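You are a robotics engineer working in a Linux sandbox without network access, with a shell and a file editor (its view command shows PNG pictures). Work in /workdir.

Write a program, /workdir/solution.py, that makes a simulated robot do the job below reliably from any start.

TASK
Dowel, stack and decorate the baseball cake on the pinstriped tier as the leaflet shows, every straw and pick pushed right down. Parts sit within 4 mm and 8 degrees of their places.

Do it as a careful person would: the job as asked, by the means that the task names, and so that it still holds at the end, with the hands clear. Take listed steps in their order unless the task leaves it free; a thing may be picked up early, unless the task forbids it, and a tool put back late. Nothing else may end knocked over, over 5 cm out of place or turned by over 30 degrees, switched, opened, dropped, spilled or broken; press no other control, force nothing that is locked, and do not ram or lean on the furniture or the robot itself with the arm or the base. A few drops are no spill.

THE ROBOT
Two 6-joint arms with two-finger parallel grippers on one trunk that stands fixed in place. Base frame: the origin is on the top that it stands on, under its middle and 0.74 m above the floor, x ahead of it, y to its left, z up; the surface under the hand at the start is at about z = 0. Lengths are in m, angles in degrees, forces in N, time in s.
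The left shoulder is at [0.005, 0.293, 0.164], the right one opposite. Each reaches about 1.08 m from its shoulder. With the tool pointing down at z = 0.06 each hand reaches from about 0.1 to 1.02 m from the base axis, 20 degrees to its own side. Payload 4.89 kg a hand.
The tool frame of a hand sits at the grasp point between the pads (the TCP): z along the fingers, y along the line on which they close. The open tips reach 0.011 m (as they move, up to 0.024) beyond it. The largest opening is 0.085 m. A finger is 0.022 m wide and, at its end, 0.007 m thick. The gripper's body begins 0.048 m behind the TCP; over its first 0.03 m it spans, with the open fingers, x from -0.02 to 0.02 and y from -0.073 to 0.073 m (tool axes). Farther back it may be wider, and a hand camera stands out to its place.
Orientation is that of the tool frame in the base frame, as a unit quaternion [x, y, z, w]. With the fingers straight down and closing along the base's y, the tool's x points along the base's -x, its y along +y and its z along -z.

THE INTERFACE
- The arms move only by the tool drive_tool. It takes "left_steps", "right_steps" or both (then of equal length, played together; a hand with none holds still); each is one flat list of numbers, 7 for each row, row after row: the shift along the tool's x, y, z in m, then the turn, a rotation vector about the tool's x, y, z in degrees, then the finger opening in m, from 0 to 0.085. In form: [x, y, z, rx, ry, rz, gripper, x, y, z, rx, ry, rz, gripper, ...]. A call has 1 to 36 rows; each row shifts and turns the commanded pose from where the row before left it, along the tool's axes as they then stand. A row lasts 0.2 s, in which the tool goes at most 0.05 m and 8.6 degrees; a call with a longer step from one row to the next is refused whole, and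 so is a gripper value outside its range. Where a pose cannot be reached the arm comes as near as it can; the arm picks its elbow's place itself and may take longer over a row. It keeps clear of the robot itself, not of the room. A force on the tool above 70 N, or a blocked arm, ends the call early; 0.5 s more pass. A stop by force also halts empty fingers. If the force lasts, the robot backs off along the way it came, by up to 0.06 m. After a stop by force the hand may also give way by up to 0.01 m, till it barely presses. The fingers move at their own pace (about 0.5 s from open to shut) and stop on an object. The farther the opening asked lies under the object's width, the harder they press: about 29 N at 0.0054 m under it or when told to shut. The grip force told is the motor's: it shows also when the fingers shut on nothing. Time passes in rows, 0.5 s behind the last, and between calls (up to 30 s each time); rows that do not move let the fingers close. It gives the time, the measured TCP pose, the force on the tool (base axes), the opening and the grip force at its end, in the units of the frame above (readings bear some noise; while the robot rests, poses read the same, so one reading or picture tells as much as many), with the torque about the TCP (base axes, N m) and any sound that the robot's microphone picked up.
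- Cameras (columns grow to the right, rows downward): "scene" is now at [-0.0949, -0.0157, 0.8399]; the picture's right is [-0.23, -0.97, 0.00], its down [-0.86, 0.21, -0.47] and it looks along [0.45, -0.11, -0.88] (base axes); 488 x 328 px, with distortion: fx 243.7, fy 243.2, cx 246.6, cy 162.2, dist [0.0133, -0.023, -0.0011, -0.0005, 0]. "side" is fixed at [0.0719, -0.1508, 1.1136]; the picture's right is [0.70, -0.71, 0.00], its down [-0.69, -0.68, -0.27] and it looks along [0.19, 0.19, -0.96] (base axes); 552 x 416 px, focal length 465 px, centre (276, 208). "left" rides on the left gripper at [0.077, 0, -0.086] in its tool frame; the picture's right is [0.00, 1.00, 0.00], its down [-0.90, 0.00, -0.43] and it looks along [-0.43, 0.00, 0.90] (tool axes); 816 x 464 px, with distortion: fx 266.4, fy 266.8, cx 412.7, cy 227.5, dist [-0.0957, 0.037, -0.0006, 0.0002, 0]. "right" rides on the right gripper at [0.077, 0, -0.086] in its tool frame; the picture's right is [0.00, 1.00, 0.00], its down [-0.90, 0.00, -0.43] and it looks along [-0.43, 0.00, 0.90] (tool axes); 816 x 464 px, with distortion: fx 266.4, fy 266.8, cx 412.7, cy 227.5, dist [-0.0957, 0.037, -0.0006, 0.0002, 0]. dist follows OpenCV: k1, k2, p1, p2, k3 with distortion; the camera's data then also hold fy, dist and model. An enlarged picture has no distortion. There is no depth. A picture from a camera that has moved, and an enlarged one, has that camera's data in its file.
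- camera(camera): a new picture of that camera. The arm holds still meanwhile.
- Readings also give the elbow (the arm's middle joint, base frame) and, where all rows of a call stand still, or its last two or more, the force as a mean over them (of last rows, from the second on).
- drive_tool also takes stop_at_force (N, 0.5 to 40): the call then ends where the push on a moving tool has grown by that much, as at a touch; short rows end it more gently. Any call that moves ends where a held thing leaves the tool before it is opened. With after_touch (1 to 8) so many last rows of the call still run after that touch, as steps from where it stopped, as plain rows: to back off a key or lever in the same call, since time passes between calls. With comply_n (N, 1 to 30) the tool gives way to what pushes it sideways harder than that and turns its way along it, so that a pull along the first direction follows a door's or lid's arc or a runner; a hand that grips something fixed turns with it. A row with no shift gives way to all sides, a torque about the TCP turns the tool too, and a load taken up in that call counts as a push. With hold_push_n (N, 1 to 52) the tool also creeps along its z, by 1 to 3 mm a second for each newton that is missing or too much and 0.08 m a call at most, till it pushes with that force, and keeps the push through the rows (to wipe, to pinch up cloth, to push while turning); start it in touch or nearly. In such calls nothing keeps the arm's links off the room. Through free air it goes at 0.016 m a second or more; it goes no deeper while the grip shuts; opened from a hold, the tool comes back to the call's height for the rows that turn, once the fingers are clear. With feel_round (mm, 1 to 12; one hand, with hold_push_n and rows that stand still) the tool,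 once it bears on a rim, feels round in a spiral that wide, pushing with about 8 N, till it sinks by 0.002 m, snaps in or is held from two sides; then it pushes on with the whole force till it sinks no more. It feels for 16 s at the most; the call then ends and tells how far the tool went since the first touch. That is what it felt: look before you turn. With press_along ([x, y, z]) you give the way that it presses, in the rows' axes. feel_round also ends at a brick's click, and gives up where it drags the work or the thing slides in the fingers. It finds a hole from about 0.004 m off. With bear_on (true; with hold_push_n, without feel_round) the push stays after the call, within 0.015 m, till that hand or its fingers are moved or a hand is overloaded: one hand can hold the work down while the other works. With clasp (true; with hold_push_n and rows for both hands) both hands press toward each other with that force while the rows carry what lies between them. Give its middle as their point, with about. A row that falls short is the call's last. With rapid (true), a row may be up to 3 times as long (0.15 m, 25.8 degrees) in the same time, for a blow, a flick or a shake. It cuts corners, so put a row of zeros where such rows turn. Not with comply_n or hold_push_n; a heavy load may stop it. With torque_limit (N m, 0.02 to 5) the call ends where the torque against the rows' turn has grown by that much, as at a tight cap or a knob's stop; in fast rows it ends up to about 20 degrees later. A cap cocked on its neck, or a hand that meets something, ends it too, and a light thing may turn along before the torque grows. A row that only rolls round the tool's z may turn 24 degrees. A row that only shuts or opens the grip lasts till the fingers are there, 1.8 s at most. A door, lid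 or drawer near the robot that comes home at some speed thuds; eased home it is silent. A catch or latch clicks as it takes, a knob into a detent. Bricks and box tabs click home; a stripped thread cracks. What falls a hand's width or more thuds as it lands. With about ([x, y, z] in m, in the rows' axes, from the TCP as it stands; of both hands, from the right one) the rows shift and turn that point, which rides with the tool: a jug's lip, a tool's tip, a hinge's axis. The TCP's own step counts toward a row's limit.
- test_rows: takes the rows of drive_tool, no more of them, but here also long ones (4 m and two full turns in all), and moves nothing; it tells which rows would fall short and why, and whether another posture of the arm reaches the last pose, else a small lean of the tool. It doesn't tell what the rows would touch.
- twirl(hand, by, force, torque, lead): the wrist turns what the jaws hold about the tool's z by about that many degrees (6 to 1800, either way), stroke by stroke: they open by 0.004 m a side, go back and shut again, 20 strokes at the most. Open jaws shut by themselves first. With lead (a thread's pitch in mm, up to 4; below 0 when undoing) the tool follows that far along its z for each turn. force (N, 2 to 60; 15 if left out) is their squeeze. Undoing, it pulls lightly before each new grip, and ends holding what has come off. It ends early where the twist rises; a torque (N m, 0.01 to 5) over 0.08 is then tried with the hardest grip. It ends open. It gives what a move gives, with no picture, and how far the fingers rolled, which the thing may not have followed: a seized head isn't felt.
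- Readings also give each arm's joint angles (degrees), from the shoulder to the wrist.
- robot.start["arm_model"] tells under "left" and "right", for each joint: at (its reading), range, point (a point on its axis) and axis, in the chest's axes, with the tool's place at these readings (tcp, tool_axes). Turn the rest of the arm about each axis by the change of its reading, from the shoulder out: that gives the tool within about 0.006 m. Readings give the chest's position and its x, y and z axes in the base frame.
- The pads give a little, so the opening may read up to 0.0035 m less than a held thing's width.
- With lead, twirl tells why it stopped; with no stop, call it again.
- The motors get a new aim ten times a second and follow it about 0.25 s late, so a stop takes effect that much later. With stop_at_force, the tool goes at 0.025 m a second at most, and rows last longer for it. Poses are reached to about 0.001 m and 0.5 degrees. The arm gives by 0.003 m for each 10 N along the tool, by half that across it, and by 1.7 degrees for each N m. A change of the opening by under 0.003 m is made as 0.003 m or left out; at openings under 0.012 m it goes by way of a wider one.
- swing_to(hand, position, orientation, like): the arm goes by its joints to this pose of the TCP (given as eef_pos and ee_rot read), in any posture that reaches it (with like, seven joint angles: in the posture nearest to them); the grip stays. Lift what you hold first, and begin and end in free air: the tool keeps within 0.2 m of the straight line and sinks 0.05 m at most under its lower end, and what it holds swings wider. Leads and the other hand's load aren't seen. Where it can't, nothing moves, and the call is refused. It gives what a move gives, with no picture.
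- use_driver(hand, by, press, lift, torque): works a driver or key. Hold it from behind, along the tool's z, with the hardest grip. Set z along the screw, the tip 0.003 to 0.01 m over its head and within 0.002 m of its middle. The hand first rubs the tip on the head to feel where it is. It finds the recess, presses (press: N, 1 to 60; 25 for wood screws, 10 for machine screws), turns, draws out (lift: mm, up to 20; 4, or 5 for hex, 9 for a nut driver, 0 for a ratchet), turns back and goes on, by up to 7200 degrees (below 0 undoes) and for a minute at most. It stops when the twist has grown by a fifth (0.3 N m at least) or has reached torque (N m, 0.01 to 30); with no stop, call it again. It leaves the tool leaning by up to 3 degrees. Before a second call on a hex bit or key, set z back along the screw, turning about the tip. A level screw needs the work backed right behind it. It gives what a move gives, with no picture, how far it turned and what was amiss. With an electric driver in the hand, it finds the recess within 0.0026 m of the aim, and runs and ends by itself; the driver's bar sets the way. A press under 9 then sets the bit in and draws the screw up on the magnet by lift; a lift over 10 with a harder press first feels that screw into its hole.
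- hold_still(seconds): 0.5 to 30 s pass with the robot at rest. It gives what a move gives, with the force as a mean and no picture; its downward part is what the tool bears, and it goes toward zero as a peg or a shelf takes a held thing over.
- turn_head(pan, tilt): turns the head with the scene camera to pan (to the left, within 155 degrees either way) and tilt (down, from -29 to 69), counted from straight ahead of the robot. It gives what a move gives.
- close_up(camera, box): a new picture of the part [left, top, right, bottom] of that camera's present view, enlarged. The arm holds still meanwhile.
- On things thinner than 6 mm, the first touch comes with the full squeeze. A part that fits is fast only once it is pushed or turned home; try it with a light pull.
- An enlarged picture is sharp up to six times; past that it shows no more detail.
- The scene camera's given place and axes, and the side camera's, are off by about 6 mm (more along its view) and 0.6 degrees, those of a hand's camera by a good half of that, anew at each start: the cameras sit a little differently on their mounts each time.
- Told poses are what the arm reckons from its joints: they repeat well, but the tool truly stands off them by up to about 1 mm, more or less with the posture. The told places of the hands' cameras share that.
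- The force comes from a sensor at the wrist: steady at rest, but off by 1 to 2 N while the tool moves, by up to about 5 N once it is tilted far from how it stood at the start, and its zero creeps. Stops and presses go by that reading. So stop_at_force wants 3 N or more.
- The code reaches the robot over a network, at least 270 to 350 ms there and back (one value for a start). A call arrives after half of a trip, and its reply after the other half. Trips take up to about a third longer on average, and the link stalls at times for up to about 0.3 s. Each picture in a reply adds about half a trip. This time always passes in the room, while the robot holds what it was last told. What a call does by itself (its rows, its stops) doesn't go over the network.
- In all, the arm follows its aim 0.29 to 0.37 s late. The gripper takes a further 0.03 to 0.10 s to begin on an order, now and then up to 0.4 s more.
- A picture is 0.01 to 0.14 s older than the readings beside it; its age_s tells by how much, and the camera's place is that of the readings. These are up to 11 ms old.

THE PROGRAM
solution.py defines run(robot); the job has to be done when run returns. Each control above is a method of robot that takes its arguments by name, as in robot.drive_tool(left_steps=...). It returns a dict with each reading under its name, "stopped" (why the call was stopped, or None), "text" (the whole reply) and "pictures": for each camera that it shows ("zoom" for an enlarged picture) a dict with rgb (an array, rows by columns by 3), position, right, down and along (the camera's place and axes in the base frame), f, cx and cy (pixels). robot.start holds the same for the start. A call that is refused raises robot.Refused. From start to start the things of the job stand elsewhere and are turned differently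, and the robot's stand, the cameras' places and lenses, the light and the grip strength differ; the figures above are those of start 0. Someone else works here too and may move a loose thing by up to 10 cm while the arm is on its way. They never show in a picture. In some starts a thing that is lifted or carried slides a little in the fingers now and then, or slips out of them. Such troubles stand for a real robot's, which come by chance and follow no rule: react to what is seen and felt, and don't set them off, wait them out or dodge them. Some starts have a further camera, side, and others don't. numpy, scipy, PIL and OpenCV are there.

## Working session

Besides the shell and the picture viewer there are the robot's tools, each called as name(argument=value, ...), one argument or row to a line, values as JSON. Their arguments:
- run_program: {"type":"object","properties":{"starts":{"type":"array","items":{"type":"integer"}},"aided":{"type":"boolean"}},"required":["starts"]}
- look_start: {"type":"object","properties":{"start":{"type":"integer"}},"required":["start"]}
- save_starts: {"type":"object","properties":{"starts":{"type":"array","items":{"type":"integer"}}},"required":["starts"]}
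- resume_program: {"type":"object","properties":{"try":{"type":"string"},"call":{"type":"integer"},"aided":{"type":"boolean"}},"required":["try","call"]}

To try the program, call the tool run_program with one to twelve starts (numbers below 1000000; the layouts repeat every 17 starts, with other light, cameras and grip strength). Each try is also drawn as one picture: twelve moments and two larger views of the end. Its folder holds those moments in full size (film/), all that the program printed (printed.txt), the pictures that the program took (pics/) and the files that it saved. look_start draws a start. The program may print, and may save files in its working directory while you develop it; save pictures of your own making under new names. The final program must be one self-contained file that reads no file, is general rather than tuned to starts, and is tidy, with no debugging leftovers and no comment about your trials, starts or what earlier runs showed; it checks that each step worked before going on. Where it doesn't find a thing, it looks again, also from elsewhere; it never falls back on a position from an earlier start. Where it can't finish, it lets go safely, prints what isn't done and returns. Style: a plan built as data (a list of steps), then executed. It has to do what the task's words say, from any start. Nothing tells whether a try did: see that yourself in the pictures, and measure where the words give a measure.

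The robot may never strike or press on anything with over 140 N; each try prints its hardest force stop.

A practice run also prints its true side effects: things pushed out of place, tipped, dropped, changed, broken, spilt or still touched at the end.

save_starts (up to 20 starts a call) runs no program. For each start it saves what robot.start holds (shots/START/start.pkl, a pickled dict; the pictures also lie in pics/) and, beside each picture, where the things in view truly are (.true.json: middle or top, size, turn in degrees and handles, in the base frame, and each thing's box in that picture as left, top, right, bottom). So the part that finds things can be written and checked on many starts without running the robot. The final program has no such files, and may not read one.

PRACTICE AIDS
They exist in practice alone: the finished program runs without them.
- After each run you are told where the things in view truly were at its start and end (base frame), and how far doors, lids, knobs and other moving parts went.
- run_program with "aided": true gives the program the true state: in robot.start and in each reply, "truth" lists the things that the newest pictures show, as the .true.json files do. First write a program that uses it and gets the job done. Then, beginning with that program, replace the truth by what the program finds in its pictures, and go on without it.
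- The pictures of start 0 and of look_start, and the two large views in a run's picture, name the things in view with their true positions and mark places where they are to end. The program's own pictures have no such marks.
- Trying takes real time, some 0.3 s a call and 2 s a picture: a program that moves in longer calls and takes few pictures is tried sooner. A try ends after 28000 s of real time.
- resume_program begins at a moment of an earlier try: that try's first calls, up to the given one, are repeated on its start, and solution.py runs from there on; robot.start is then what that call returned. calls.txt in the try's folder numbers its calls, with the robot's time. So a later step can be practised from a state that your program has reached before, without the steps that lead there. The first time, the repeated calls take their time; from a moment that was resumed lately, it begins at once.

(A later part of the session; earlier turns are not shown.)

run_program(
  starts=[53,55,44,50,52,57,58,59,62,63,65,67],
  aided=true,
)

```text
start 53: the program ran to its end; ended at 986 s after 393 calls; force stops 0; side effects: none; picture: runs/053_start53/film.png
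truly, at the start (base frame, m): pinstriped tier middle [0.353, -0.121, 0.054], turned -93.0 degrees; grass tier middle [0.44, 0.161, 0.031], turned -83.0 degrees; baseball tier middle [0.45, -0.379, 0.039], turned 57.0 degrees; long dowel straw middle [0.27, 0.053, 0.067], turned 94.0 degrees; long dowel straw middle [0.31, 0.148, 0.067], turned 94.0 degrees; long dowel straw middle [0.313, 0.102, 0.067], turned 94.0 degrees; long dowel straw middle [0.316, 0.056, 0.067], turned 94.0 degrees; short dowel straw middle [0.261, 0.191, 0.049], turned 94.0 degrees; short dowel straw middle [0.264, 0.145, 0.049], turned 94.0 degrees; short dowel straw middle [0.267, 0.099, 0.049], turned 94.0 degrees; centre rod middle [0.306, 0.194, 0.099], turned 94.0 degrees; bat candle middle [0.209, -0.34, 0.063], turned 106.0 degrees; bat candle middle [0.222, -0.384, 0.063], turned 106.0 degrees; bat candle middle [0.235, -0.429, 0.063], turned 106.0 degrees; bat candle middle [0.247, -0.473, 0.063], turned 106.0 degrees; bat candle middle [0.266, -0.372, 0.063], turned 106.0 degrees
truly, at the end (base frame, m): pinstriped tier middle [0.353, -0.121, 0.054], turned -93.0 degrees; grass tier middle [0.352, -0.122, 0.138], turned -93.0 degrees; baseball tier middle [0.351, -0.121, 0.208], turned -96.0 degrees; long dowel straw middle [0.381, -0.153, 0.059], turned 84.0 degrees; long dowel straw middle [0.324, -0.088, 0.059], turned 74.0 degrees; long dowel straw middle [0.321, -0.149, 0.059], turned 75.0 degrees; long dowel straw middle [0.385, -0.092, 0.059], turned 84.0 degrees; short dowel straw middle [0.384, -0.124, 0.14], turned 98.0 degrees; short dowel straw middle [0.338, -0.094, 0.14], turned 99.0 degrees; short dowel straw middle [0.335, -0.149, 0.14], turned 73.0 degrees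; centre rod middle [0.353, -0.121, 0.106], turned 56.0 degrees; bat candle middle [0.277, -0.162, 0.128], turned -74.0 degrees; bat candle middle [0.267, -0.115, 0.128], turned -144.0 degrees; bat candle middle [0.283, -0.071, 0.128], turned 167.0 degrees; bat candle middle [0.311, -0.196, 0.128], turned -14.0 degrees; bat candle middle [0.32, -0.041, 0.128], turned 95.0 degrees
done

start 55: the program ran to its end; ended at 1095 s after 394 calls; force stops 0; side effects: none; picture: runs/053_start55/film.png
truly, at the start (base frame, m): pinstriped tier middle [0.315, -0.429, 0.054], turned -94.0 degrees; grass tier middle [0.431, -0.18, 0.031], turned -86.0 degrees; baseball tier middle [0.369, -0.666, 0.039], turned -27.0 degrees; long dowel straw middle [0.26, -0.231, 0.067], turned 90.0 degrees; long dowel straw middle [0.306, -0.139, 0.067], turned 90.0 degrees; long dowel straw middle [0.306, -0.185, 0.067], turned 90.0 degrees; long dowel straw middle [0.306, -0.231, 0.067], turned 90.0 degrees; short dowel straw middle [0.26, -0.093, 0.049], turned 90.0 degrees; short dowel straw middle [0.26, -0.139, 0.049], turned 90.0 degrees; short dowel straw middle [0.26, -0.185, 0.049], turned 90.0 degrees; centre rod middle [0.306, -0.093, 0.099], turned 90.0 degrees; bat candle middle [0.189, -0.653, 0.063], turned 86.0 degrees; bat candle middle [0.185, -0.698, 0.063], turned 86.0 degrees; bat candle middle [0.182, -0.744, 0.063], turned 86.0 degrees; bat candle middle [0.178, -0.79, 0.063], turned 86.0 degrees; bat candle middle [0.231, -0.702, 0.063], turned 86.0 degrees
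truly, at the end (base frame, m): pinstriped tier middle [0.39, -0.476, 0.054], turned -94.0 degrees; grass tier middle [0.39, -0.474, 0.138], turned -94.0 degrees; baseball tier middle [0.392, -0.475, 0.208], turned -96.0 degrees; long dowel straw middle [0.418, -0.507, 0.059], turned 30.0 degrees; long dowel straw middle [0.361, -0.443, 0.059], turned 30.0 degrees; long dowel straw middle [0.357, -0.504, 0.059], turned 33.0 degrees; long dowel straw middle [0.422, -0.447, 0.059], turned 43.0 degrees; short dowel straw middle [0.42, -0.475, 0.14], turned 21.0 degrees; short dowel straw middle [0.376, -0.445, 0.14], turned 74.0 degrees; short dowel straw middle [0.372, -0.499, 0.14], turned 30.0 degrees; centre rod middle [0.39, -0.475, 0.106], turned 25.0 degrees; bat candle middle [0.304, -0.47, 0.128], turned -154.0 degrees; bat candle middle [0.313, -0.515, 0.128], turned 95.0 degrees; bat candle middle [0.347, -0.55, 0.128], turned -145.0 degrees; bat candle middle [0.357, -0.397, 0.128], turned -165.0 degrees; bat candle middle [0.32, -0.425, 0.128], turned 136.0 degrees
done

start 44: the program ran to its end; ended at 1007 s after 396 calls; force stops 0; side effects: none; picture: runs/053_start44/film.png
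truly, at the start (base frame, m): pinstriped tier middle [0.333, -0.119, 0.054], turned 95.0 degrees; grass tier middle [0.362, 0.116, 0.031], turned -82.0 degrees; baseball tier middle [0.465, -0.385, 0.039], turned -29.0 degrees; long dowel straw middle [0.175, 0.063, 0.067], turned 104.0 degrees; long dowel straw middle [0.198, 0.163, 0.067], turned 104.0 degrees; long dowel straw middle [0.209, 0.118, 0.067], turned 104.0 degrees; long dowel straw middle [0.22, 0.073, 0.067], turned 104.0 degrees; short dowel straw middle [0.142, 0.197, 0.049], turned 104.0 degrees; short dowel straw middle [0.153, 0.152, 0.049], turned 104.0 degrees; short dowel straw middle [0.164, 0.107, 0.049], turned 104.0 degrees; centre rod middle [0.187, 0.208, 0.099], turned 104.0 degrees; bat candle middle [0.261, -0.388, 0.063], turned 68.0 degrees; bat candle middle [0.244, -0.431, 0.063], turned 68.0 degrees; bat candle middle [0.226, -0.474, 0.063], turned 68.0 degrees; bat candle middle [0.209, -0.516, 0.063], turned 68.0 degrees; bat candle middle [0.286, -0.449, 0.063], turned 68.0 degrees
truly, at the end (base frame, m): pinstriped tier middle [0.333, -0.119, 0.054], turned 95.0 degrees; grass tier middle [0.333, -0.118, 0.138], turned -144.0 degrees; baseball tier middle [0.332, -0.119, 0.208], turned 95.0 degrees; long dowel straw middle [0.301, -0.092, 0.059], turned 103.0 degrees; long dowel straw middle [0.366, -0.146, 0.059], turned 83.0 degrees; long dowel straw middle [0.361, -0.086, 0.059], turned 94.0 degrees; long dowel straw middle [0.305, -0.152, 0.059], turned 92.0 degrees; short dowel straw middle [0.351, -0.144, 0.14], turned 141.0 degrees; short dowel straw middle [0.346, -0.089, 0.14], turned 118.0 degrees; short dowel straw middle [0.302, -0.121, 0.14], turned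 78.0 degrees; centre rod middle [0.333, -0.119, 0.106], turned 84.0 degrees; bat candle middle [0.363, -0.038, 0.128], turned 151.0 degrees; bat candle middle [0.41, -0.157, 0.128], turned 8.0 degrees; bat candle middle [0.419, -0.11, 0.128], turned 50.0 degrees; bat candle middle [0.401, -0.066, 0.128], turned 148.0 degrees; bat candle middle [0.378, -0.192, 0.128], turned -83.0 degrees
done

start 50: the program ran to its end; ended at 1103 s after 441 calls; force stops 0; side effects: none; picture: runs/053_start50/film.png
truly, at the start (base frame, m): pinstriped tier middle [0.34, -0.032, 0.054], turned -90.0 degrees; grass tier middle [0.435, 0.193, 0.031], turned -85.0 degrees; baseball tier middle [0.588, -0.235, 0.039], turned -64.0 degrees; long dowel straw middle [0.182, 0.147, 0.067], turned 86.0 degrees; long dowel straw middle [0.234, 0.235, 0.067], turned 86.0 degrees; long dowel straw middle [0.231, 0.189, 0.067], turned 86.0 degrees; long dowel straw middle [0.228, 0.143, 0.067], turned 86.0 degrees; short dowel straw middle [0.192, 0.284, 0.049], turned 86.0 degrees; short dowel straw middle [0.189, 0.238, 0.049], turned 86.0 degrees; short dowel straw middle [0.185, 0.192, 0.049], turned 86.0 degrees; centre rod middle [0.238, 0.281, 0.099], turned 86.0 degrees; bat candle middle [0.214, -0.277, 0.063], turned 116.0 degrees; bat candle middle [0.235, -0.318, 0.063], turned 116.0 degrees; bat candle middle [0.255, -0.359, 0.063], turned 116.0 degrees; bat candle middle [0.276, -0.4, 0.063], turned 116.0 degrees; bat candle middle [0.276, -0.297, 0.063], turned 116.0 degrees
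truly, at the end (base frame, m): pinstriped tier middle [0.339, -0.032, 0.054], turned -90.0 degrees; grass tier middle [0.339, -0.033, 0.138], turned -90.0 degrees; baseball tier middle [0.34, -0.032, 0.208], turned -91.0 degrees; long dowel straw middle [0.37, -0.062, 0.059], turned 84.0 degrees; long dowel straw middle [0.309, -0.002, 0.059], turned 58.0 degrees; long dowel straw middle [0.309, -0.063, 0.059], turned 62.0 degrees; long dowel straw middle [0.37, -0.002, 0.059], turned 84.0 degrees; short dowel straw middle [0.37, -0.033, 0.14], turned -25.0 degrees; short dowel straw middle [0.324, -0.006, 0.14], turned 99.0 degrees; short dowel straw middle [0.324, -0.06, 0.14], turned 57.0 degrees; centre rod middle [0.339, -0.032, 0.106], turned 49.0 degrees; bat candle middle [0.266, 0.014, 0.128], turned -173.0 degrees; bat candle middle [0.253, -0.033, 0.128], turned -133.0 degrees; bat candle middle [0.266, -0.078, 0.128], turned -114.0 degrees; bat candle middle [0.301, -0.11, 0.128], turned -173.0 degrees; bat candle middle [0.302, 0.045, 0.128], turned 97.0 degrees
rod: the hole is not where it was
yellow pennant: the hole is not where it was
done

start 52: the program ran to its end; ended at 997 s after 393 calls; force stops 0; side effects: none; picture: runs/053_start52/film.png
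truly, at the start (base frame, m): pinstriped tier middle [0.329, -0.012, 0.054], turned -91.0 degrees; grass tier middle [0.416, 0.222, 0.031], turned -84.0 degrees; baseball tier middle [0.577, -0.231, 0.039], turned -160.0 degrees; long dowel straw middle [0.234, 0.173, 0.067], turned 93.0 degrees; long dowel straw middle [0.276, 0.267, 0.067], turned 93.0 degrees; long dowel straw middle [0.278, 0.221, 0.067], turned 93.0 degrees; long dowel straw middle [0.28, 0.175, 0.067], turned 93.0 degrees; short dowel straw middle [0.228, 0.311, 0.049], turned 93.0 degrees; short dowel straw middle [0.23, 0.265, 0.049], turned 93.0 degrees; short dowel straw middle [0.232, 0.219, 0.049], turned 93.0 degrees; centre rod middle [0.274, 0.313, 0.099], turned 93.0 degrees; bat candle middle [0.266, -0.213, 0.063], turned 61.0 degrees; bat candle middle [0.244, -0.253, 0.063], turned 61.0 degrees; bat candle middle [0.221, -0.294, 0.063], turned 61.0 degrees; bat candle middle [0.199, -0.334, 0.063], turned 61.0 degrees; bat candle middle [0.284, -0.275, 0.063], turned 61.0 degrees
truly, at the end (base frame, m): pinstriped tier middle [0.328, -0.012, 0.054], turned -91.0 degrees; grass tier middle [0.328, -0.013, 0.138], turned -91.0 degrees; baseball tier middle [0.329, -0.011, 0.208], turned -91.0 degrees; long dowel straw middle [0.359, -0.043, 0.059], turned 87.0 degrees; long dowel straw middle [0.299, 0.019, 0.059], turned 59.0 degrees; long dowel straw middle [0.297, -0.042, 0.059], turned 58.0 degrees; long dowel straw middle [0.359, 0.018, 0.059], turned 80.0 degrees; short dowel straw middle [0.36, -0.014, 0.14], turned 38.0 degrees; short dowel straw middle [0.314, 0.015, 0.14], turned 100.0 degrees; short dowel straw middle [0.313, -0.04, 0.14], turned 58.0 degrees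; centre rod middle [0.329, -0.012, 0.106], turned 45.0 degrees; bat candle middle [0.292, 0.066, 0.128], turned -169.0 degrees; bat candle middle [0.256, 0.035, 0.128], turned -19.0 degrees; bat candle middle [0.255, -0.057, 0.128], turned -169.0 degrees; bat candle middle [0.242, -0.011, 0.128], turned 112.0 degrees; bat candle middle [0.289, -0.089, 0.128], turned 91.0 degrees
done

start 57: the program ran to its end; ended at 1059 s after 425 calls; force stops 0; side effects: pennant red broken; picture: runs/053_start57/film.png
truly, at the start (base frame, m): pinstriped tier middle [0.354, -0.025, 0.054], turned 89.0 degrees; grass tier middle [0.418, 0.243, 0.031], turned -73.0 degrees; baseball tier middle [0.49, -0.252, 0.039], turned 164.0 degrees; long dowel straw middle [0.207, 0.169, 0.067], turned 78.0 degrees; long dowel straw middle [0.271, 0.249, 0.067], turned 78.0 degrees; long dowel straw middle [0.261, 0.204, 0.067], turned 78.0 degrees; long dowel straw middle [0.251, 0.159, 0.067], turned 78.0 degrees; short dowel straw middle [0.236, 0.304, 0.049], turned 78.0 degrees; short dowel straw middle [0.226, 0.259, 0.049], turned 78.0 degrees; short dowel straw middle [0.216, 0.214, 0.049], turned 78.0 degrees; centre rod middle [0.281, 0.294, 0.099], turned 78.0 degrees; bat candle middle [0.161, -0.271, 0.063], turned 113.0 degrees; bat candle middle [0.179, -0.313, 0.063], turned 113.0 degrees; bat candle middle [0.197, -0.355, 0.063], turned 113.0 degrees; bat candle middle [0.215, -0.398, 0.063], turned 113.0 degrees; bat candle middle [0.221, -0.295, 0.063], turned 113.0 degrees
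truly, at the end (base frame, m): pinstriped tier middle [0.354, -0.024, 0.054], turned 88.0 degrees; grass tier middle [0.355, -0.025, 0.138], turned -31.0 degrees; baseball tier middle [0.354, -0.024, 0.208], turned 89.0 degrees; long dowel straw middle [0.325, 0.007, 0.059], turned 68.0 degrees; long dowel straw middle [0.384, -0.055, 0.059], turned 53.0 degrees; long dowel straw middle [0.385, 0.005, 0.059], turned 52.0 degrees; long dowel straw middle [0.323, -0.054, 0.059], turned 55.0 degrees; short dowel straw middle [0.371, 0.001, 0.14], turned 61.0 degrees; short dowel straw middle [0.324, -0.025, 0.14], turned 41.0 degrees; short dowel straw middle [0.37, -0.053, 0.14], turned 61.0 degrees; centre rod middle [0.354, -0.025, 0.106], turned 35.0 degrees; bat candle middle [0.393, 0.051, 0.128], turned 143.0 degrees; bat candle middle [0.426, -0.072, 0.128], turned 173.0 degrees; bat candle middle [0.44, -0.027, 0.128], turned 137.0 degrees; bat candle middle [0.427, 0.018, 0.128], turned 143.0 degrees; bat candle middle [0.39, -0.103, 0.128], turned 73.0 degrees
yellow pennant: the hole is not where it was
done

start 58: the program ran to its end; ended at 999 s after 436 calls; force stops 0; side effects: none; picture: runs/053_start58/film.png
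truly, at the start (base frame, m): pinstriped tier middle [0.352, -0.223, 0.054], turned -90.0 degrees; grass tier middle [0.442, 0.009, 0.031], turned -87.0 degrees; baseball tier middle [0.517, -0.555, 0.039], turned -144.0 degrees; long dowel straw middle [0.238, -0.054, 0.067], turned 86.0 degrees; long dowel straw middle [0.291, 0.034, 0.067], turned 86.0 degrees; long dowel straw middle [0.288, -0.011, 0.067], turned 86.0 degrees; long dowel straw middle [0.284, -0.057, 0.067], turned 86.0 degrees; short dowel straw middle [0.249, 0.084, 0.049], turned 86.0 degrees; short dowel straw middle [0.245, 0.038, 0.049], turned 86.0 degrees; short dowel straw middle [0.242, -0.008, 0.049], turned 86.0 degrees; centre rod middle [0.295, 0.08, 0.099], turned 86.0 degrees; bat candle middle [0.331, -0.486, 0.063], turned 95.0 degrees; bat candle middle [0.335, -0.532, 0.063], turned 95.0 degrees; bat candle middle [0.339, -0.578, 0.063], turned 95.0 degrees; bat candle middle [0.343, -0.624, 0.063], turned 95.0 degrees; bat candle middle [0.381, -0.528, 0.063], turned 95.0 degrees
truly, at the end (base frame, m): pinstriped tier middle [0.352, -0.223, 0.054], turned -90.0 degrees; grass tier middle [0.352, -0.222, 0.138], turned -91.0 degrees; baseball tier middle [0.509, -0.289, 0.039], turned -150.0 degrees; long dowel straw middle [0.383, -0.254, 0.059], turned 45.0 degrees; long dowel straw middle [0.321, -0.193, 0.059], turned 80.0 degrees; long dowel straw middle [0.321, -0.254, 0.059], turned 44.0 degrees; long dowel straw middle [0.382, -0.193, 0.059], turned 66.0 degrees; short dowel straw middle [0.383, -0.223, 0.14], turned 123.0 degrees; short dowel straw middle [0.336, -0.195, 0.14], turned 100.0 degrees; short dowel straw middle [0.336, -0.249, 0.14], turned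 83.0 degrees; centre rod middle [0.351, -0.223, 0.106], turned 66.0 degrees; bat candle middle [0.331, -0.486, 0.063], turned 95.0 degrees; bat candle middle [0.335, -0.532, 0.063], turned 95.0 degrees; bat candle middle [0.339, -0.578, 0.063], turned 95.0 degrees; bat candle middle [0.343, -0.624, 0.063], turned 95.0 degrees; bat candle middle [0.381, -0.528, 0.063], turned 95.0 degrees
ball: the ball has slipped out
the ball cannot be found again
ball: the ball cannot be found again
the ball cannot be found again
ball: the ball cannot be found again
the ball cannot be found again
ball: the ball cannot be found again
the ball cannot be found again
ball: the ball cannot be found again
the ball cannot be found again
ball: the ball cannot be found again
the ball cannot be found again
ball: the ball cannot be found again
the ball cannot be found again
ball: the ball cannot be found again
not done: ball, candle 1, candle 2, candle 3, candle 4, candle 5, red pennant, yellow pennant, star

start 59: the program ran to its end; ended at 1043 s after 397 calls; force stops 0; side effects: none; picture: runs/053_start59/film.png
truly, at the start (base frame, m): pinstriped tier middle [0.369, -0.425, 0.054], turned -89.0 degrees; grass tier middle [0.428, -0.161, 0.031], turned -80.0 degrees; baseball tier middle [0.439, -0.676, 0.039], turned 46.0 degrees; long dowel straw middle [0.264, -0.253, 0.067], turned 94.0 degrees; long dowel straw middle [0.304, -0.158, 0.067], turned 94.0 degrees; long dowel straw middle [0.307, -0.204, 0.067], turned 94.0 degrees; long dowel straw middle [0.31, -0.25, 0.067], turned 94.0 degrees; short dowel straw middle [0.255, -0.116, 0.049], turned 94.0 degrees; short dowel straw middle [0.258, -0.161, 0.049], turned 94.0 degrees; short dowel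 straw middle [0.261, -0.207, 0.049], turned 94.0 degrees; centre rod middle [0.3, -0.112, 0.099], turned 94.0 degrees; bat candle middle [0.172, -0.625, 0.063], turned 98.0 degrees; bat candle middle [0.178, -0.671, 0.063], turned 98.0 degrees; bat candle middle [0.184, -0.717, 0.063], turned 98.0 degrees; bat candle middle [0.19, -0.762, 0.063], turned 98.0 degrees; bat candle middle [0.223, -0.665, 0.063], turned 98.0 degrees
truly, at the end (base frame, m): pinstriped tier middle [0.381, -0.441, 0.054], turned -89.0 degrees; grass tier middle [0.382, -0.442, 0.138], turned -90.0 degrees; baseball tier middle [0.381, -0.44, 0.208], turned -92.0 degrees; long dowel straw middle [0.412, -0.471, 0.059], turned 50.0 degrees; long dowel straw middle [0.351, -0.411, 0.059], turned 49.0 degrees; long dowel straw middle [0.352, -0.472, 0.059], turned 41.0 degrees; long dowel straw middle [0.411, -0.41, 0.059], turned 66.0 degrees; short dowel straw middle [0.413, -0.442, 0.14], turned 88.0 degrees; short dowel straw middle [0.367, -0.416, 0.14], turned 71.0 degrees; short dowel straw middle [0.367, -0.469, 0.14], turned 34.0 degrees; centre rod middle [0.382, -0.441, 0.106], turned 36.0 degrees; bat candle middle [0.295, -0.442, 0.128], turned -153.0 degrees; bat candle middle [0.308, -0.489, 0.128], turned -71.0 degrees; bat candle middle [0.344, -0.519, 0.128], turned -63.0 degrees; bat candle middle [0.343, -0.365, 0.128], turned -162.0 degrees; bat candle middle [0.308, -0.396, 0.128], turned -72.0 degrees
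done

start 62: the program ran to its end; ended at 1023 s after 396 calls; force stops 0; side effects: none; picture: runs/053_start62/film.png
truly, at the start (base frame, m): pinstriped tier middle [0.307, -0.08, 0.054], turned -93.0 degrees; grass tier middle [0.35, 0.181, 0.031], turned -108.0 degrees; baseball tier middle [0.47, -0.315, 0.039], turned 49.0 degrees; long dowel straw middle [0.142, 0.107, 0.067], turned 85.0 degrees; long dowel straw middle [0.197, 0.194, 0.067], turned 85.0 degrees; long dowel straw middle [0.192, 0.148, 0.067], turned 85.0 degrees; long dowel straw middle [0.188, 0.102, 0.067], turned 85.0 degrees; short dowel straw middle [0.155, 0.244, 0.049], turned 85.0 degrees; short dowel straw middle [0.151, 0.198, 0.049], turned 85.0 degrees; short dowel straw middle [0.147, 0.152, 0.049], turned 85.0 degrees; centre rod middle [0.201, 0.24, 0.099], turned 85.0 degrees; bat candle middle [0.228, -0.352, 0.063], turned 108.0 degrees; bat candle middle [0.243, -0.396, 0.063], turned 108.0 degrees; bat candle middle [0.257, -0.44, 0.063], turned 108.0 degrees; bat candle middle [0.272, -0.483, 0.063], turned 108.0 degrees; bat candle middle [0.286, -0.381, 0.063], turned 108.0 degrees
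truly, at the end (base frame, m): pinstriped tier middle [0.306, -0.079, 0.054], turned -93.0 degrees; grass tier middle [0.305, -0.08, 0.138], turned -93.0 degrees; baseball tier middle [0.306, -0.081, 0.208], turned -93.0 degrees; long dowel straw middle [0.334, -0.112, 0.059], turned 91.0 degrees; long dowel straw middle [0.277, -0.048, 0.059], turned 60.0 degrees; long dowel straw middle [0.274, -0.108, 0.059], turned 64.0 degrees; long dowel straw middle [0.337, -0.051, 0.059], turned 88.0 degrees; short dowel straw middle [0.335, -0.081, 0.14], turned -37.0 degrees; short dowel straw middle [0.291, -0.052, 0.14], turned 138.0 degrees; short dowel straw middle [0.288, -0.105, 0.14], turned 74.0 degrees; centre rod middle [0.306, -0.08, 0.106], turned 53.0 degrees; bat candle middle [0.22, -0.075, 0.128], turned 48.0 degrees; bat candle middle [0.232, -0.121, 0.128], turned 97.0 degrees; bat candle middle [0.235, -0.03, 0.128], turned 168.0 degrees; bat candle middle [0.264, -0.154, 0.128], turned -11.0 degrees; bat candle middle [0.272, 0.0, 0.128], turned 98.0 degrees
done

start 63: the program ran to its end; ended at 467 s after 169 calls; force stops 0; side effects: none; picture: runs/053_start63/film.png
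truly, at the start (base frame, m): pinstriped tier middle [0.315, -0.431, 0.054], turned -94.0 degrees; grass tier middle [0.382, -0.194, 0.031], turned -95.0 degrees; baseball tier middle [0.424, -0.78, 0.039], turned 90.0 degrees; long dowel straw middle [0.163, -0.24, 0.067], turned 96.0 degrees; long dowel straw middle [0.199, -0.144, 0.067], turned 96.0 degrees; long dowel straw middle [0.203, -0.189, 0.067], turned 96.0 degrees; long dowel straw middle [0.208, -0.235, 0.067], turned 96.0 degrees; short dowel straw middle [0.148, -0.103, 0.049], turned 96.0 degrees; short dowel straw middle [0.153, -0.148, 0.049], turned 96.0 degrees; short dowel straw middle [0.158, -0.194, 0.049], turned 96.0 degrees; centre rod middle [0.194, -0.098, 0.099], turned 96.0 degrees; bat candle middle [0.113, -0.61, 0.063], turned 93.0 degrees; bat candle middle [0.116, -0.656, 0.063], turned 93.0 degrees; bat candle middle [0.119, -0.702, 0.063], turned 93.0 degrees; bat candle middle [0.122, -0.748, 0.063], turned 93.0 degrees; bat candle middle [0.162, -0.653, 0.063], turned 93.0 degrees
truly, at the end (base frame, m): pinstriped tier middle [0.315, -0.431, 0.054], turned -94.0 degrees; grass tier middle [0.382, -0.194, 0.031], turned -95.0 degrees; baseball tier middle [0.424, -0.78, 0.039], turned 90.0 degrees; long dowel straw middle [0.163, -0.24, 0.067], turned 97.0 degrees; long dowel straw middle [0.282, -0.459, 0.059], turned -154.0 degrees; long dowel straw middle [0.347, -0.403, 0.059], turned 95.0 degrees; long dowel straw middle [0.342, -0.464, 0.059], turned 115.0 degrees; short dowel straw middle [0.148, -0.103, 0.049], turned 96.0 degrees; short dowel straw middle [0.153, -0.149, 0.049], turned 96.0 degrees; short dowel straw middle [0.158, -0.194, 0.049], turned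 96.0 degrees; centre rod middle [0.194, -0.098, 0.099], turned 96.0 degrees; bat candle middle [0.113, -0.61, 0.063], turned 93.0 degrees; bat candle middle [0.116, -0.656, 0.063], turned 93.0 degrees; bat candle middle [0.119, -0.702, 0.063], turned 93.0 degrees; bat candle middle [0.122, -0.748, 0.063], turned 93.0 degrees; bat candle middle [0.162, -0.653, 0.063], turned 93.0 degrees
long straw 1: the left arm falls short of its goal
long straw 1: the left arm falls short of its goal
long straw 1: the left arm falls short of its goal
long straw 4: no arm can get there
long straw 4: no arm can get there
long straw 4: no arm can get there
long straw 4: no arm can get there
not done: long straw 4, rod, grass tier, short straw 1, short straw 2, short straw 3, ball, candle 1, candle 2, candle 3, candle 4, candle 5, red pennant, yellow pennant, star

start 65: the program ran to its end; ended at 1309 s after 519 calls; force stops 0; side effects: none; picture: runs/053_start65/film.png
truly, at the start (base frame, m): pinstriped tier middle [0.365, -0.132, 0.054], turned -88.0 degrees; grass tier middle [0.433, 0.105, 0.031], turned -91.0 degrees; baseball tier middle [0.535, -0.433, 0.039], turned -11.0 degrees; long dowel straw middle [0.217, 0.068, 0.067], turned 84.0 degrees; long dowel straw middle [0.272, 0.155, 0.067], turned 84.0 degrees; long dowel straw middle [0.267, 0.109, 0.067], turned 84.0 degrees; long dowel straw middle [0.263, 0.063, 0.067], turned 84.0 degrees; short dowel straw middle [0.231, 0.205, 0.049], turned 84.0 degrees; short dowel straw middle [0.226, 0.159, 0.049], turned 84.0 degrees; short dowel straw middle [0.222, 0.113, 0.049], turned 84.0 degrees; centre rod middle [0.276, 0.201, 0.099], turned 84.0 degrees; bat candle middle [0.222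, -0.362, 0.063], turned 80.0 degrees; bat candle middle [0.214, -0.407, 0.063], turned 80.0 degrees; bat candle middle [0.206, -0.453, 0.063], turned 80.0 degrees; bat candle middle [0.198, -0.498, 0.063], turned 80.0 degrees; bat candle middle [0.26, -0.415, 0.063], turned 80.0 degrees
truly, at the end (base frame, m): pinstriped tier middle [0.365, -0.131, 0.054], turned -88.0 degrees; grass tier middle [0.433, 0.105, 0.031], turned -91.0 degrees; baseball tier middle [0.535, -0.433, 0.039], turned -11.0 degrees; long dowel straw middle [0.397, -0.161, 0.059], turned 83.0 degrees; long dowel straw middle [0.334, -0.102, 0.059], turned 61.0 degrees; long dowel straw middle [0.336, -0.162, 0.059], turned 52.0 degrees; long dowel straw middle [0.395, -0.1, 0.059], turned 78.0 degrees; short dowel straw middle [0.225, 0.209, 0.049], turned 87.0 degrees; short dowel straw middle [0.223, 0.163, 0.049], turned 87.0 degrees; short dowel straw middle [0.221, 0.117, 0.049], turned 87.0 degrees; centre rod middle [0.268, 0.174, 0.134], turned 108.0 degrees; bat candle middle [0.222, -0.362, 0.063], turned 80.0 degrees; bat candle middle [0.214, -0.407, 0.063], turned 80.0 degrees; bat candle middle [0.206, -0.453, 0.063], turned 80.0 degrees; bat candle middle [0.198, -0.498, 0.063], turned 80.0 degrees; bat candle middle [0.26, -0.415, 0.063], turned 80.0 degrees
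rod: the rod does not go into its hole
rod: the rod does not go into its hole
rod: the rod is not where it was
rod: the rod is not where it was
not done: rod, grass tier, short straw 1, short straw 2, short straw 3, ball, candle 1, candle 2, candle 3, candle 4, candle 5, red pennant, yellow pennant, star

start 67: the program ran to its end; ended at 1034 s after 459 calls; force stops 0; side effects: none; picture: runs/053_start67/film.png
truly, at the start (base frame, m): pinstriped tier middle [0.34, -0.032, 0.054], turned -90.0 degrees; grass tier middle [0.435, 0.193, 0.031], turned -85.0 degrees; baseball tier middle [0.588, -0.234, 0.039], turned -64.0 degrees; long dowel straw middle [0.182, 0.147, 0.067], turned 86.0 degrees; long dowel straw middle [0.234, 0.235, 0.067], turned 86.0 degrees; long dowel straw middle [0.231, 0.189, 0.067], turned 86.0 degrees; long dowel straw middle [0.228, 0.144, 0.067], turned 86.0 degrees; short dowel straw middle [0.192, 0.284, 0.049], turned 86.0 degrees; short dowel straw middle [0.188, 0.238, 0.049], turned 86.0 degrees; short dowel straw middle [0.185, 0.193, 0.049], turned 86.0 degrees; centre rod middle [0.237, 0.281, 0.099], turned 86.0 degrees; bat candle middle [0.214, -0.277, 0.063], turned 117.0 degrees; bat candle middle [0.235, -0.318, 0.063], turned 117.0 degrees; bat candle middle [0.256, -0.359, 0.063], turned 117.0 degrees; bat candle middle [0.276, -0.4, 0.063], turned 117.0 degrees; bat candle middle [0.276, -0.297, 0.063], turned 117.0 degrees
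truly, at the end (base frame, m): pinstriped tier middle [0.34, -0.032, 0.054], turned -90.0 degrees; grass tier middle [0.342, -0.033, 0.138], turned -91.0 degrees; baseball tier middle [0.616, -0.124, 0.04], turned -49.0 degrees; long dowel straw middle [0.37, -0.062, 0.059], turned 86.0 degrees; long dowel straw middle [0.309, -0.002, 0.059], turned 56.0 degrees; long dowel straw middle [0.309, -0.063, 0.059], turned 59.0 degrees; long dowel straw middle [0.37, -0.001, 0.059], turned 86.0 degrees; short dowel straw middle [0.373, -0.033, 0.14], turned -37.0 degrees; short dowel straw middle [0.326, -0.005, 0.14], turned 109.0 degrees; short dowel straw middle [0.325, -0.059, 0.14], turned 35.0 degrees; centre rod middle [0.34, -0.032, 0.106], turned 50.0 degrees; bat candle middle [0.214, -0.277, 0.063], turned 117.0 degrees; bat candle middle [0.235, -0.318, 0.063], turned 117.0 degrees; bat candle middle [0.256, -0.359, 0.063], turned 117.0 degrees; bat candle middle [0.276, -0.4, 0.063], turned 117.0 degrees; bat candle middle [0.276, -0.297, 0.063], turned 117.0 degrees
ball: the ball has slipped out
the ball cannot be found again
ball: the ball cannot be found again
the ball cannot be found again
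ball: the ball cannot be found again
the ball cannot be found again
ball: the ball cannot be found again
the ball cannot be found again
ball: the ball cannot be found again
the ball cannot be found again
ball: the ball cannot be found again
the ball cannot be found again
ball: the ball cannot be found again
the ball cannot be found again
ball: the ball cannot be found again
not done: ball, candle 1, candle 2, candle 3, candle 4, candle 5, red pennant, yellow pennant, star
```

```bash
cd /workdir; echo "### 57"; sed -n '/== red/,/== star/p' runs/053_start57/log.txt | cut -c1-150; for s in 58 67; do echo "### $s"; sed -n '/== ball/,$p' runs/053_start$s/log.txt | cut -c1-200 | head -22; done; echo "### 63"; sed -n '/measured/,$p' runs/053_start63/log.txt | cut -c1-260 | head -70
```

```text
### 57
 826 == red pennant
 826 stance right 3.8 8
 832 pre red pennant 0.7 0.88 [-1.8  5.2]
 839 grip 0.0008 0.0035 31.6
 852 hole 0.93 [0.9 0.6] 0.83
 856 tip 0.52 [-1.  -2.7] -1.2
 863 entry 3 [-0.5  0.2 -8.5]
 869 home 23.3 True
 873 stands 0.2 0.88 [-1.1 -6.7]
 873 true  [ 0.2996 -0.0898  0.107 ]
 873 == yellow pennant
 876 stance right 1.0 0
 882 pre yellow pennant 0.63 1.0 [ 2.7 -3.4]
 889 grip 0.0008 0.0059 0.3
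 892 grip 0.0012 0.0056 6.0
 907 hole 0.24 [ 0.5 -1.1] 0.58
 922 hole 0.44 [0.7 0.9] 0.47
 925 tip 0.6 [-3.9  3.3] -0.1
 933 entry 3 [-0.5 -0.2 -8.2]
 938 home 33.5 True
 942 TROUBLE the hole is not where it was
 942 == yellow pennant
 946 measure rack 0.99 [0. 0.]
 946 unclear set()
 950 measure base 0.97 [0. 0.]
 950 stance right 0.7 0
 959 pre yellow pennant 0.62 1.0 [ 2.7 -3.8]
 966 grip 0.0008 0.0059 0.0
 970 grip 0.0012 0.0056 5.6
 984 hole 0.65 [-0.4  0.1] 0.62
 987 tip 0.82 [1.1 1.6] -0.3
 994 entry 3 [ 0.1 -0.9 -8.6]
1000 home 23.1 True
1004 stands 0.64 0.71 [1.4 6.7]
1004 true  [0.3026 0.0461 0.107 ]
1004 == star
### 58
 543 == ball
 554 measure ball 0.97 [0. 0.]
 554 stance right 0.0 0
 565 rod 0.66 [2.  0.2 0. ]
 569 ball [0.1 0.  0. ]
 574 ball [0.1 0.  0. ]
 593 pinch [ -0.2   0.6 -26.6] 0.0804 16.7
 604 TROUBLE the ball has slipped out
 604 == ball
 611 measure base 0.99 [0. 0.]
 616 measure ball 0.01 [-20.  -4.]
 645 measure ball 0.0 [-24.  24.]
 665 TROUBLE the ball cannot be found again
 665 == ball
 669 measure base 0.99 [0. 0.]
 674 measure ball 0.0 [-24.  24.]
 700 measure ball 0.0 [-24.  24.]
 721 TROUBLE the ball cannot be found again
 721 == ball
 724 measure base 0.99 [0. 0.]
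 729 measure ball 0.0 [-24.  24.]
 755 measure ball 0.0 [-24.   6.]
### 67
 513 == ball
 520 measure ball 0.97 [0. 0.]
 525 stance right 0.2 0
 536 rod 0.69 [-0.3 -2.2  0. ]
 540 ball [ 0.3 -0.3  0. ]
 545 ball [0.1 0.1 0. ]
 562 pinch [ -0.7  -0.3 -27. ] 0.08 15.6
 572 TROUBLE the ball has slipped out
 572 == ball
 579 measure base 0.99 [0. 0.]
 583 measure ball 0.02 [-24.  22.]
 610 measure ball 0.03 [-24.  22.]
 635 TROUBLE the ball cannot be found again
 635 == ball
 642 measure base 0.99 [0. 0.]
 647 measure ball 0.02 [-24.  22.]
 676 measure ball 0.03 [-24.  22.]
 701 TROUBLE the ball cannot be found again
 701 == ball
 708 measure base 0.99 [0. 0.]
 714 measure ball 0.03 [-24.  22.]
 742 measure ball 0.03 [-24.  22.]
### 63
  92 measured base [ 0.3134 -0.4301] 175.2 grass [ 0.3822 -0.1944] 55.5 rack [ 0.1395 -0.6764] 93.0 rack [ 0.1788 -0.169 ] 96.5 ball [ 0.4223 -0.7793] 0.5 Room(right_wall=-0.9232, leaflet_foot=0.46819999999999995, leaflet_end=-0.5031272759849517, neighbour=-0.
  92 == long straw 1
  96 stance left 6.8 32
 102 pre long straw 1.05 1.0 [-0.9 -0.7]
 110 grip 0.005 0.0116 20.9
 124 TROUBLE the left arm falls short of its goal
 124 == long straw 1
 138 measure rack 0.89 [0. 0.]
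 138 unclear set()
 147 measure base 0.99 [0. 0.]
 147 stance left 9.7 32
 154 pre long straw 1.05 1.0 [-0.8  0.4]
 162 grip 0.005 0.0116 20.7
 174 hole 0.77 [-0.5  0.3] 0.0
 178 tip 0.81 [ 0.6 -1. ] 0.4
 186 entry 3 [ 0.1 -0.7 -7.5]
 192 home 20.3 True
 197 TROUBLE the left arm falls short of its goal
 197 == long straw 1
 205 measure rack 0.89 [0. 0.]
 205 unclear set()
 213 measure base 0.99 [0. 0.]
 213 stance left 9.7 32
 220 pre long straw 1.05 1.0 [-0.7 -0.3]
 228 grip 0.005 0.0116 22.3
 248 TROUBLE the left arm falls short of its goal
 248 == long straw 1
 265 measure rack 0.89 [0. 0.]
 265 unclear set()
 273 measure base 1.0 [0. 0.]
 273 stance left 9.9 32
 280 pre long straw 1.05 1.0 [-0.5 -0.1]
 288 grip 0.005 0.0116 24.0
 299 hole 1.0 [ 1.8 -0.9] 0.3
 303 tip 1.27 [ 0.6 -0.1] 0.6
 311 entry 3 [ 0.6 -0.3 -8.3]
 317 home 72.0 True
 321 pride 0.0005695160698334021
 321 true long[0.342, -0.464, 0.059] y115.0 t0 z[0.012, 0.107] [ 0.3432 -0.4636  0.107 ]
 321 == long straw 2
 328 stance left 2.1 24
 334 pre long straw 1.0 1.0 [-0.4  0.2]
 343 grip 0.005 0.0116 21.8
 352 hole 0.98 [ 1.6 -1.4] 0.27
 355 tip 1.24 [-0.  -0.3] 0.8
 363 entry 3 [-0.1  0.5 -7.3]
 369 home 72.1 False
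 373 pride 1.967232496828884e-18
 373 true long[0.347, -0.403, 0.059] y95.0 t0 z[0.012, 0.107] [ 0.348  -0.4034  0.107 ]
 373 == long straw 3
 379 stance left 8.1 32
 385 pre long straw 1.13 1.0 [0.1 0.5]
 393 grip 0.005 0.0116 23.5
 402 hole 0.99 [ 2.2 -1.5] 0.17
 405 tip 1.18 [ 0.8 -0.4] 1.0
 413 entry 3 [ 0.5  0.3 -9.1]
 419 home 71.5 False
 423 pride 0.0003734859111364225
 423 true long[0.282, -0.459, 0.059] y-154.0 t0 z[0.012, 0.107] [ 0.2828 -0.4591  0.107 ]
 423 == long straw 4
 430 TROUBLE no arm can get there
 430 == long straw 4
 436 measure rack 0.95 [0. 0.]
 436 unclear set()
 442 measure base 1.0 [0. 0.]
 442 TROUBLE no arm can get there
 442 == long straw 4
 448 measure rack 0.95 [0. 0.]
 448 unclear set()
 454 measure base 1.0 [0. 0.]
```

```bash
cd /workdir && echo "### 65"; sed -n '/== rod/,$p' runs/053_start65/log.txt | cut -c1-150 | head -90; echo "### 50";  sed -n '/== rod/,/== grass/p' runs/053_start50/log.txt | cut -c1-150 | head -30; grep -h "grip 0.00[01]" runs/053_start*/log.txt | awk '{printf "%s>%.1f/%.0f ", $3*1000, $4*1000,$5}'
```

```text
### 65
 266 == rod
 266 stance left 0.0 0
 270 pre rod 0.46 0.97 [ 0.4 -0.7]
 282 grip 0.005 0.0121 9.2
 288 hole 0.8 [ 0.8 -1.9] 0.4
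 291 tip 1.18 [-3.   0.6] 0.7
 300 entry 3 [-0.2 -0.7 -8.3]
 308 home 84.1 True
 310 home 84.2 True
 320 tip 1.2 [-1.8 -0.5] 0.2
 328 entry 3 [ 0.4 -0.1 -8.6]
 336 home 65.2 True
 338 home 68.9 True
 347 tip 1.28 [-2.   0.3] 0.4
 355 entry 3 [-0.2 -0.1 -8.1]
 361 home 40.2 True
 364 home 42.8 True
 370 tip 1.2 [-2.  -0.6] -0.4
 379 entry 3 [ 0.7 -0.2 -8.5]
 384 home 23.5 True
 386 home 26.1 True
 392 tip 0.77 [-3.4  1.3] 0.9
 401 entry 3 [-1.7  0.  -8. ]
 405 home 19.1 True
 407 home 19.7 True
 413 tip 1.24 [-1.4  0.6] 2.4
 422 entry 3 [ 0.7  0.4 -7.9]
 426 home 13.6 True
 428 home 14.7 True
 433 tip 0.58 [-3.2 -0. ] 2.7
 441 entry 3 [-0.4  0.6  1.7]
 443 entry 5 [-0.1  0.6  0.2]
 448 tip 0.63 [-2.6 -0.2] 2.7
 456 entry 3 [ 0.6 -0.5  2.6]
 459 entry 5 [ 0.7 -0.3  2.3]
 459 hangs lower 0.0023316919825446952 [1.1 0.1 0. ]
 464 tip 0.89 [-2.4 -0. ] 3.3
 470 entry 3 [ 0.5 -0.5  2.5]
 472 entry 5 [ 0.7 -0.8  1.8]
 472 hangs lower 0.001755419340894529 [ 1.4 -0.9 -0.1]
 477 tip 0.78 [-2.7 -1.9] 2.3
 483 entry 3 [ 0.1 -0.8  1.3]
 485 entry 5 [-0.2 -1.   0.5]
 490 tip 0.74 [-3.8  0.2] 2.6
 496 entry 3 [ 0.1 -0.   1.4]
 499 entry 5 [ 0.1 -0.2  1.2]
 499 hangs lower 0.0011555349448753999 [ 0.6 -0.6 -0.5]
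 504 tip 1.29 [-1.8  0.1] 2.2
 510 entry 3 [-0.6 -0.4 -0.6]
 513 entry 5 [-0.7 -0.3 -1.1]
 518 hole 0.74 [ 0.2 -0.3] 0.07
 524 hangs lower 0.016189996256119867 [0.9 0.5 0. ]
 530 tip -0.0 [-5.4  0.3] 2.8
 533 tip -0.02 [-5.  -0.1] 1.7
 536 tip -0.02 [-4.4  0.1] 2.8
 540 tip -0.01 [-5.   0.1] 1.7
 544 tip -0.0 [-5.  -0.3] 2.2
 551 entry 3 [ 0.7  0.1 -1.6]
 553 entry 5 [ 0.6  0.1 -1.7]
 558 tip -0.0 [-4.8  0.3] 2.1
 561 tip -0.01 [-5.2 -0. ] 2.2
 564 tip -0.0 [-5.2 -0.2] 2.1
 568 tip -0.0 [-5.4  0.1] 1.7
 572 tip -0.0 [-5.  -0.5] 1.1
 579 entry 3 [-0.2 -1.3 -1.7]
 581 entry 5 [-0.5  0.2 -1.4]
 586 tip -0.01 [-4.6  0.1] 2.7
 589 tip -0.0 [-5.8  0.3] 3.1
 592 tip -0.01 [-4.4 -0.1] 1.2
 596 tip -0.0 [-5.8  0.3] 3.1
 600 tip -0.0 [-5.2 -0.4] 2.9
 609 entry 3 [-0.3 -0.4 -8.5]
 613 home 19.8 True
 616 home 20.0 True
 622 tip 0.16 [5.8 1.2] 2.6
 624 tip 0.14 [ 5.8 -6.7] -2.7
 628 tip 0.15 [6.1 1.8] 3.0
 631 tip 0.18 [5.6 0.1] 2.0
 636 tip 0.02 [-3.2 -3.3] -0.8
 642 entry 3 [ 0.3 -0.9 -0.3]
 644 entry 5 [ 0.2 -1.2 -0.3]
 649 tip 0.15 [ 5.8 -6.8] -3.2
 652 tip 0.15 [5.1 2.4] 3.5
 655 tip 0.15 [6.  1.3] 2.2
 659 tip 0.16 [ 6.  -0.2] 3.6
 663 tip 0.16 [6.  1.9] 3.1
 672 entry 3 [ 0.2  2.1 -7.3]
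 676 home 19.7 True
 678 home 20.3 True
 684 tip 0.17 [2.6 0.8] 3.5
### 50
 239 == rod
 239 stance left 0.0 0
 244 pre rod 0.53 1.0 [ 1.4 -1. ]
 252 grip 0.005 0.012 20.3
 258 hole 0.27 [-1.  -2.2] 0.77
 264 hole 0.83 [ 0.9 -1. ] 0.4
 267 tip 1.03 [ 0.2 -0.2] -1.4
 275 entry 3 [ 0.6 -0.3 -8.4]
 281 home 35.2 True
 285 TROUBLE the hole is not where it was
 285 == rod
 288 measure rack 0.98 [0. 0.]
 288 unclear set()
 294 measure base 1.0 [0. 0.]
 299 stance left 0.0 0
 302 pre rod 0.66 1.0 [ 1.7 -0.3]
 310 grip 0.005 0.012 22.2
 317 hole 0.82 [-0.7 -1.9] 0.5
 319 tip 1.09 [1.6 0.6] 0.2
 328 entry 3 [ 0.5 -0.4 -8.3]
 338 home 95.8 True
 342 stands 0.55 1.0 [0.2 0.4]
 342 true cent[0.34, -0.032, 0.106] y46.0 t0 z[0.012, 0.199] [ 0.3393 -0.0333  0.107 ]
 342 == grass tier
0.8>6.0/2 1.2>5.6/6 0.8>6.0/0 1.2>5.6/5 0.8>8.1/1 1.2>7.5/5 0.8>6.0/2 1.2>5.6/5 0.8>6.0/0 1.2>5.6/6 0.8>6.0/1 1.2>6.0/5 0.8>8.0/0 1.2>7.6/5 0.8>5.8/3 1.2>5.8/6 0.8>6.1/0 1.2>5.8/6 0.8>7.9/0 1.2>7.6/5 0.8>6.0/0 1.2>5.6/4 0.8>6.0/1 1.2>5.6/3 0.8>8.4/0 1.2>7.6/3 0.8>5.9/0 1.2>5.6/3 0.8>5.3/19 0.8>6.8/14 0.8>3.5/32 0.8>5.9/0 1.2>5.6/6 0.8>5.9/0 1.2>5.6/6 0.8>8.0/0 1.2>7.7/5 0.8>6.0/0 1.2>5.6/5 0.8>6.0/1 1.2>5.6/4 0.8>7.9/0 1.2>7.6/4 0.8>6.1/1 1.2>5.4/6 0.8>6.1/0 1.2>5.4/6 0.8>8.2/0 1.2>7.5/5 
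```

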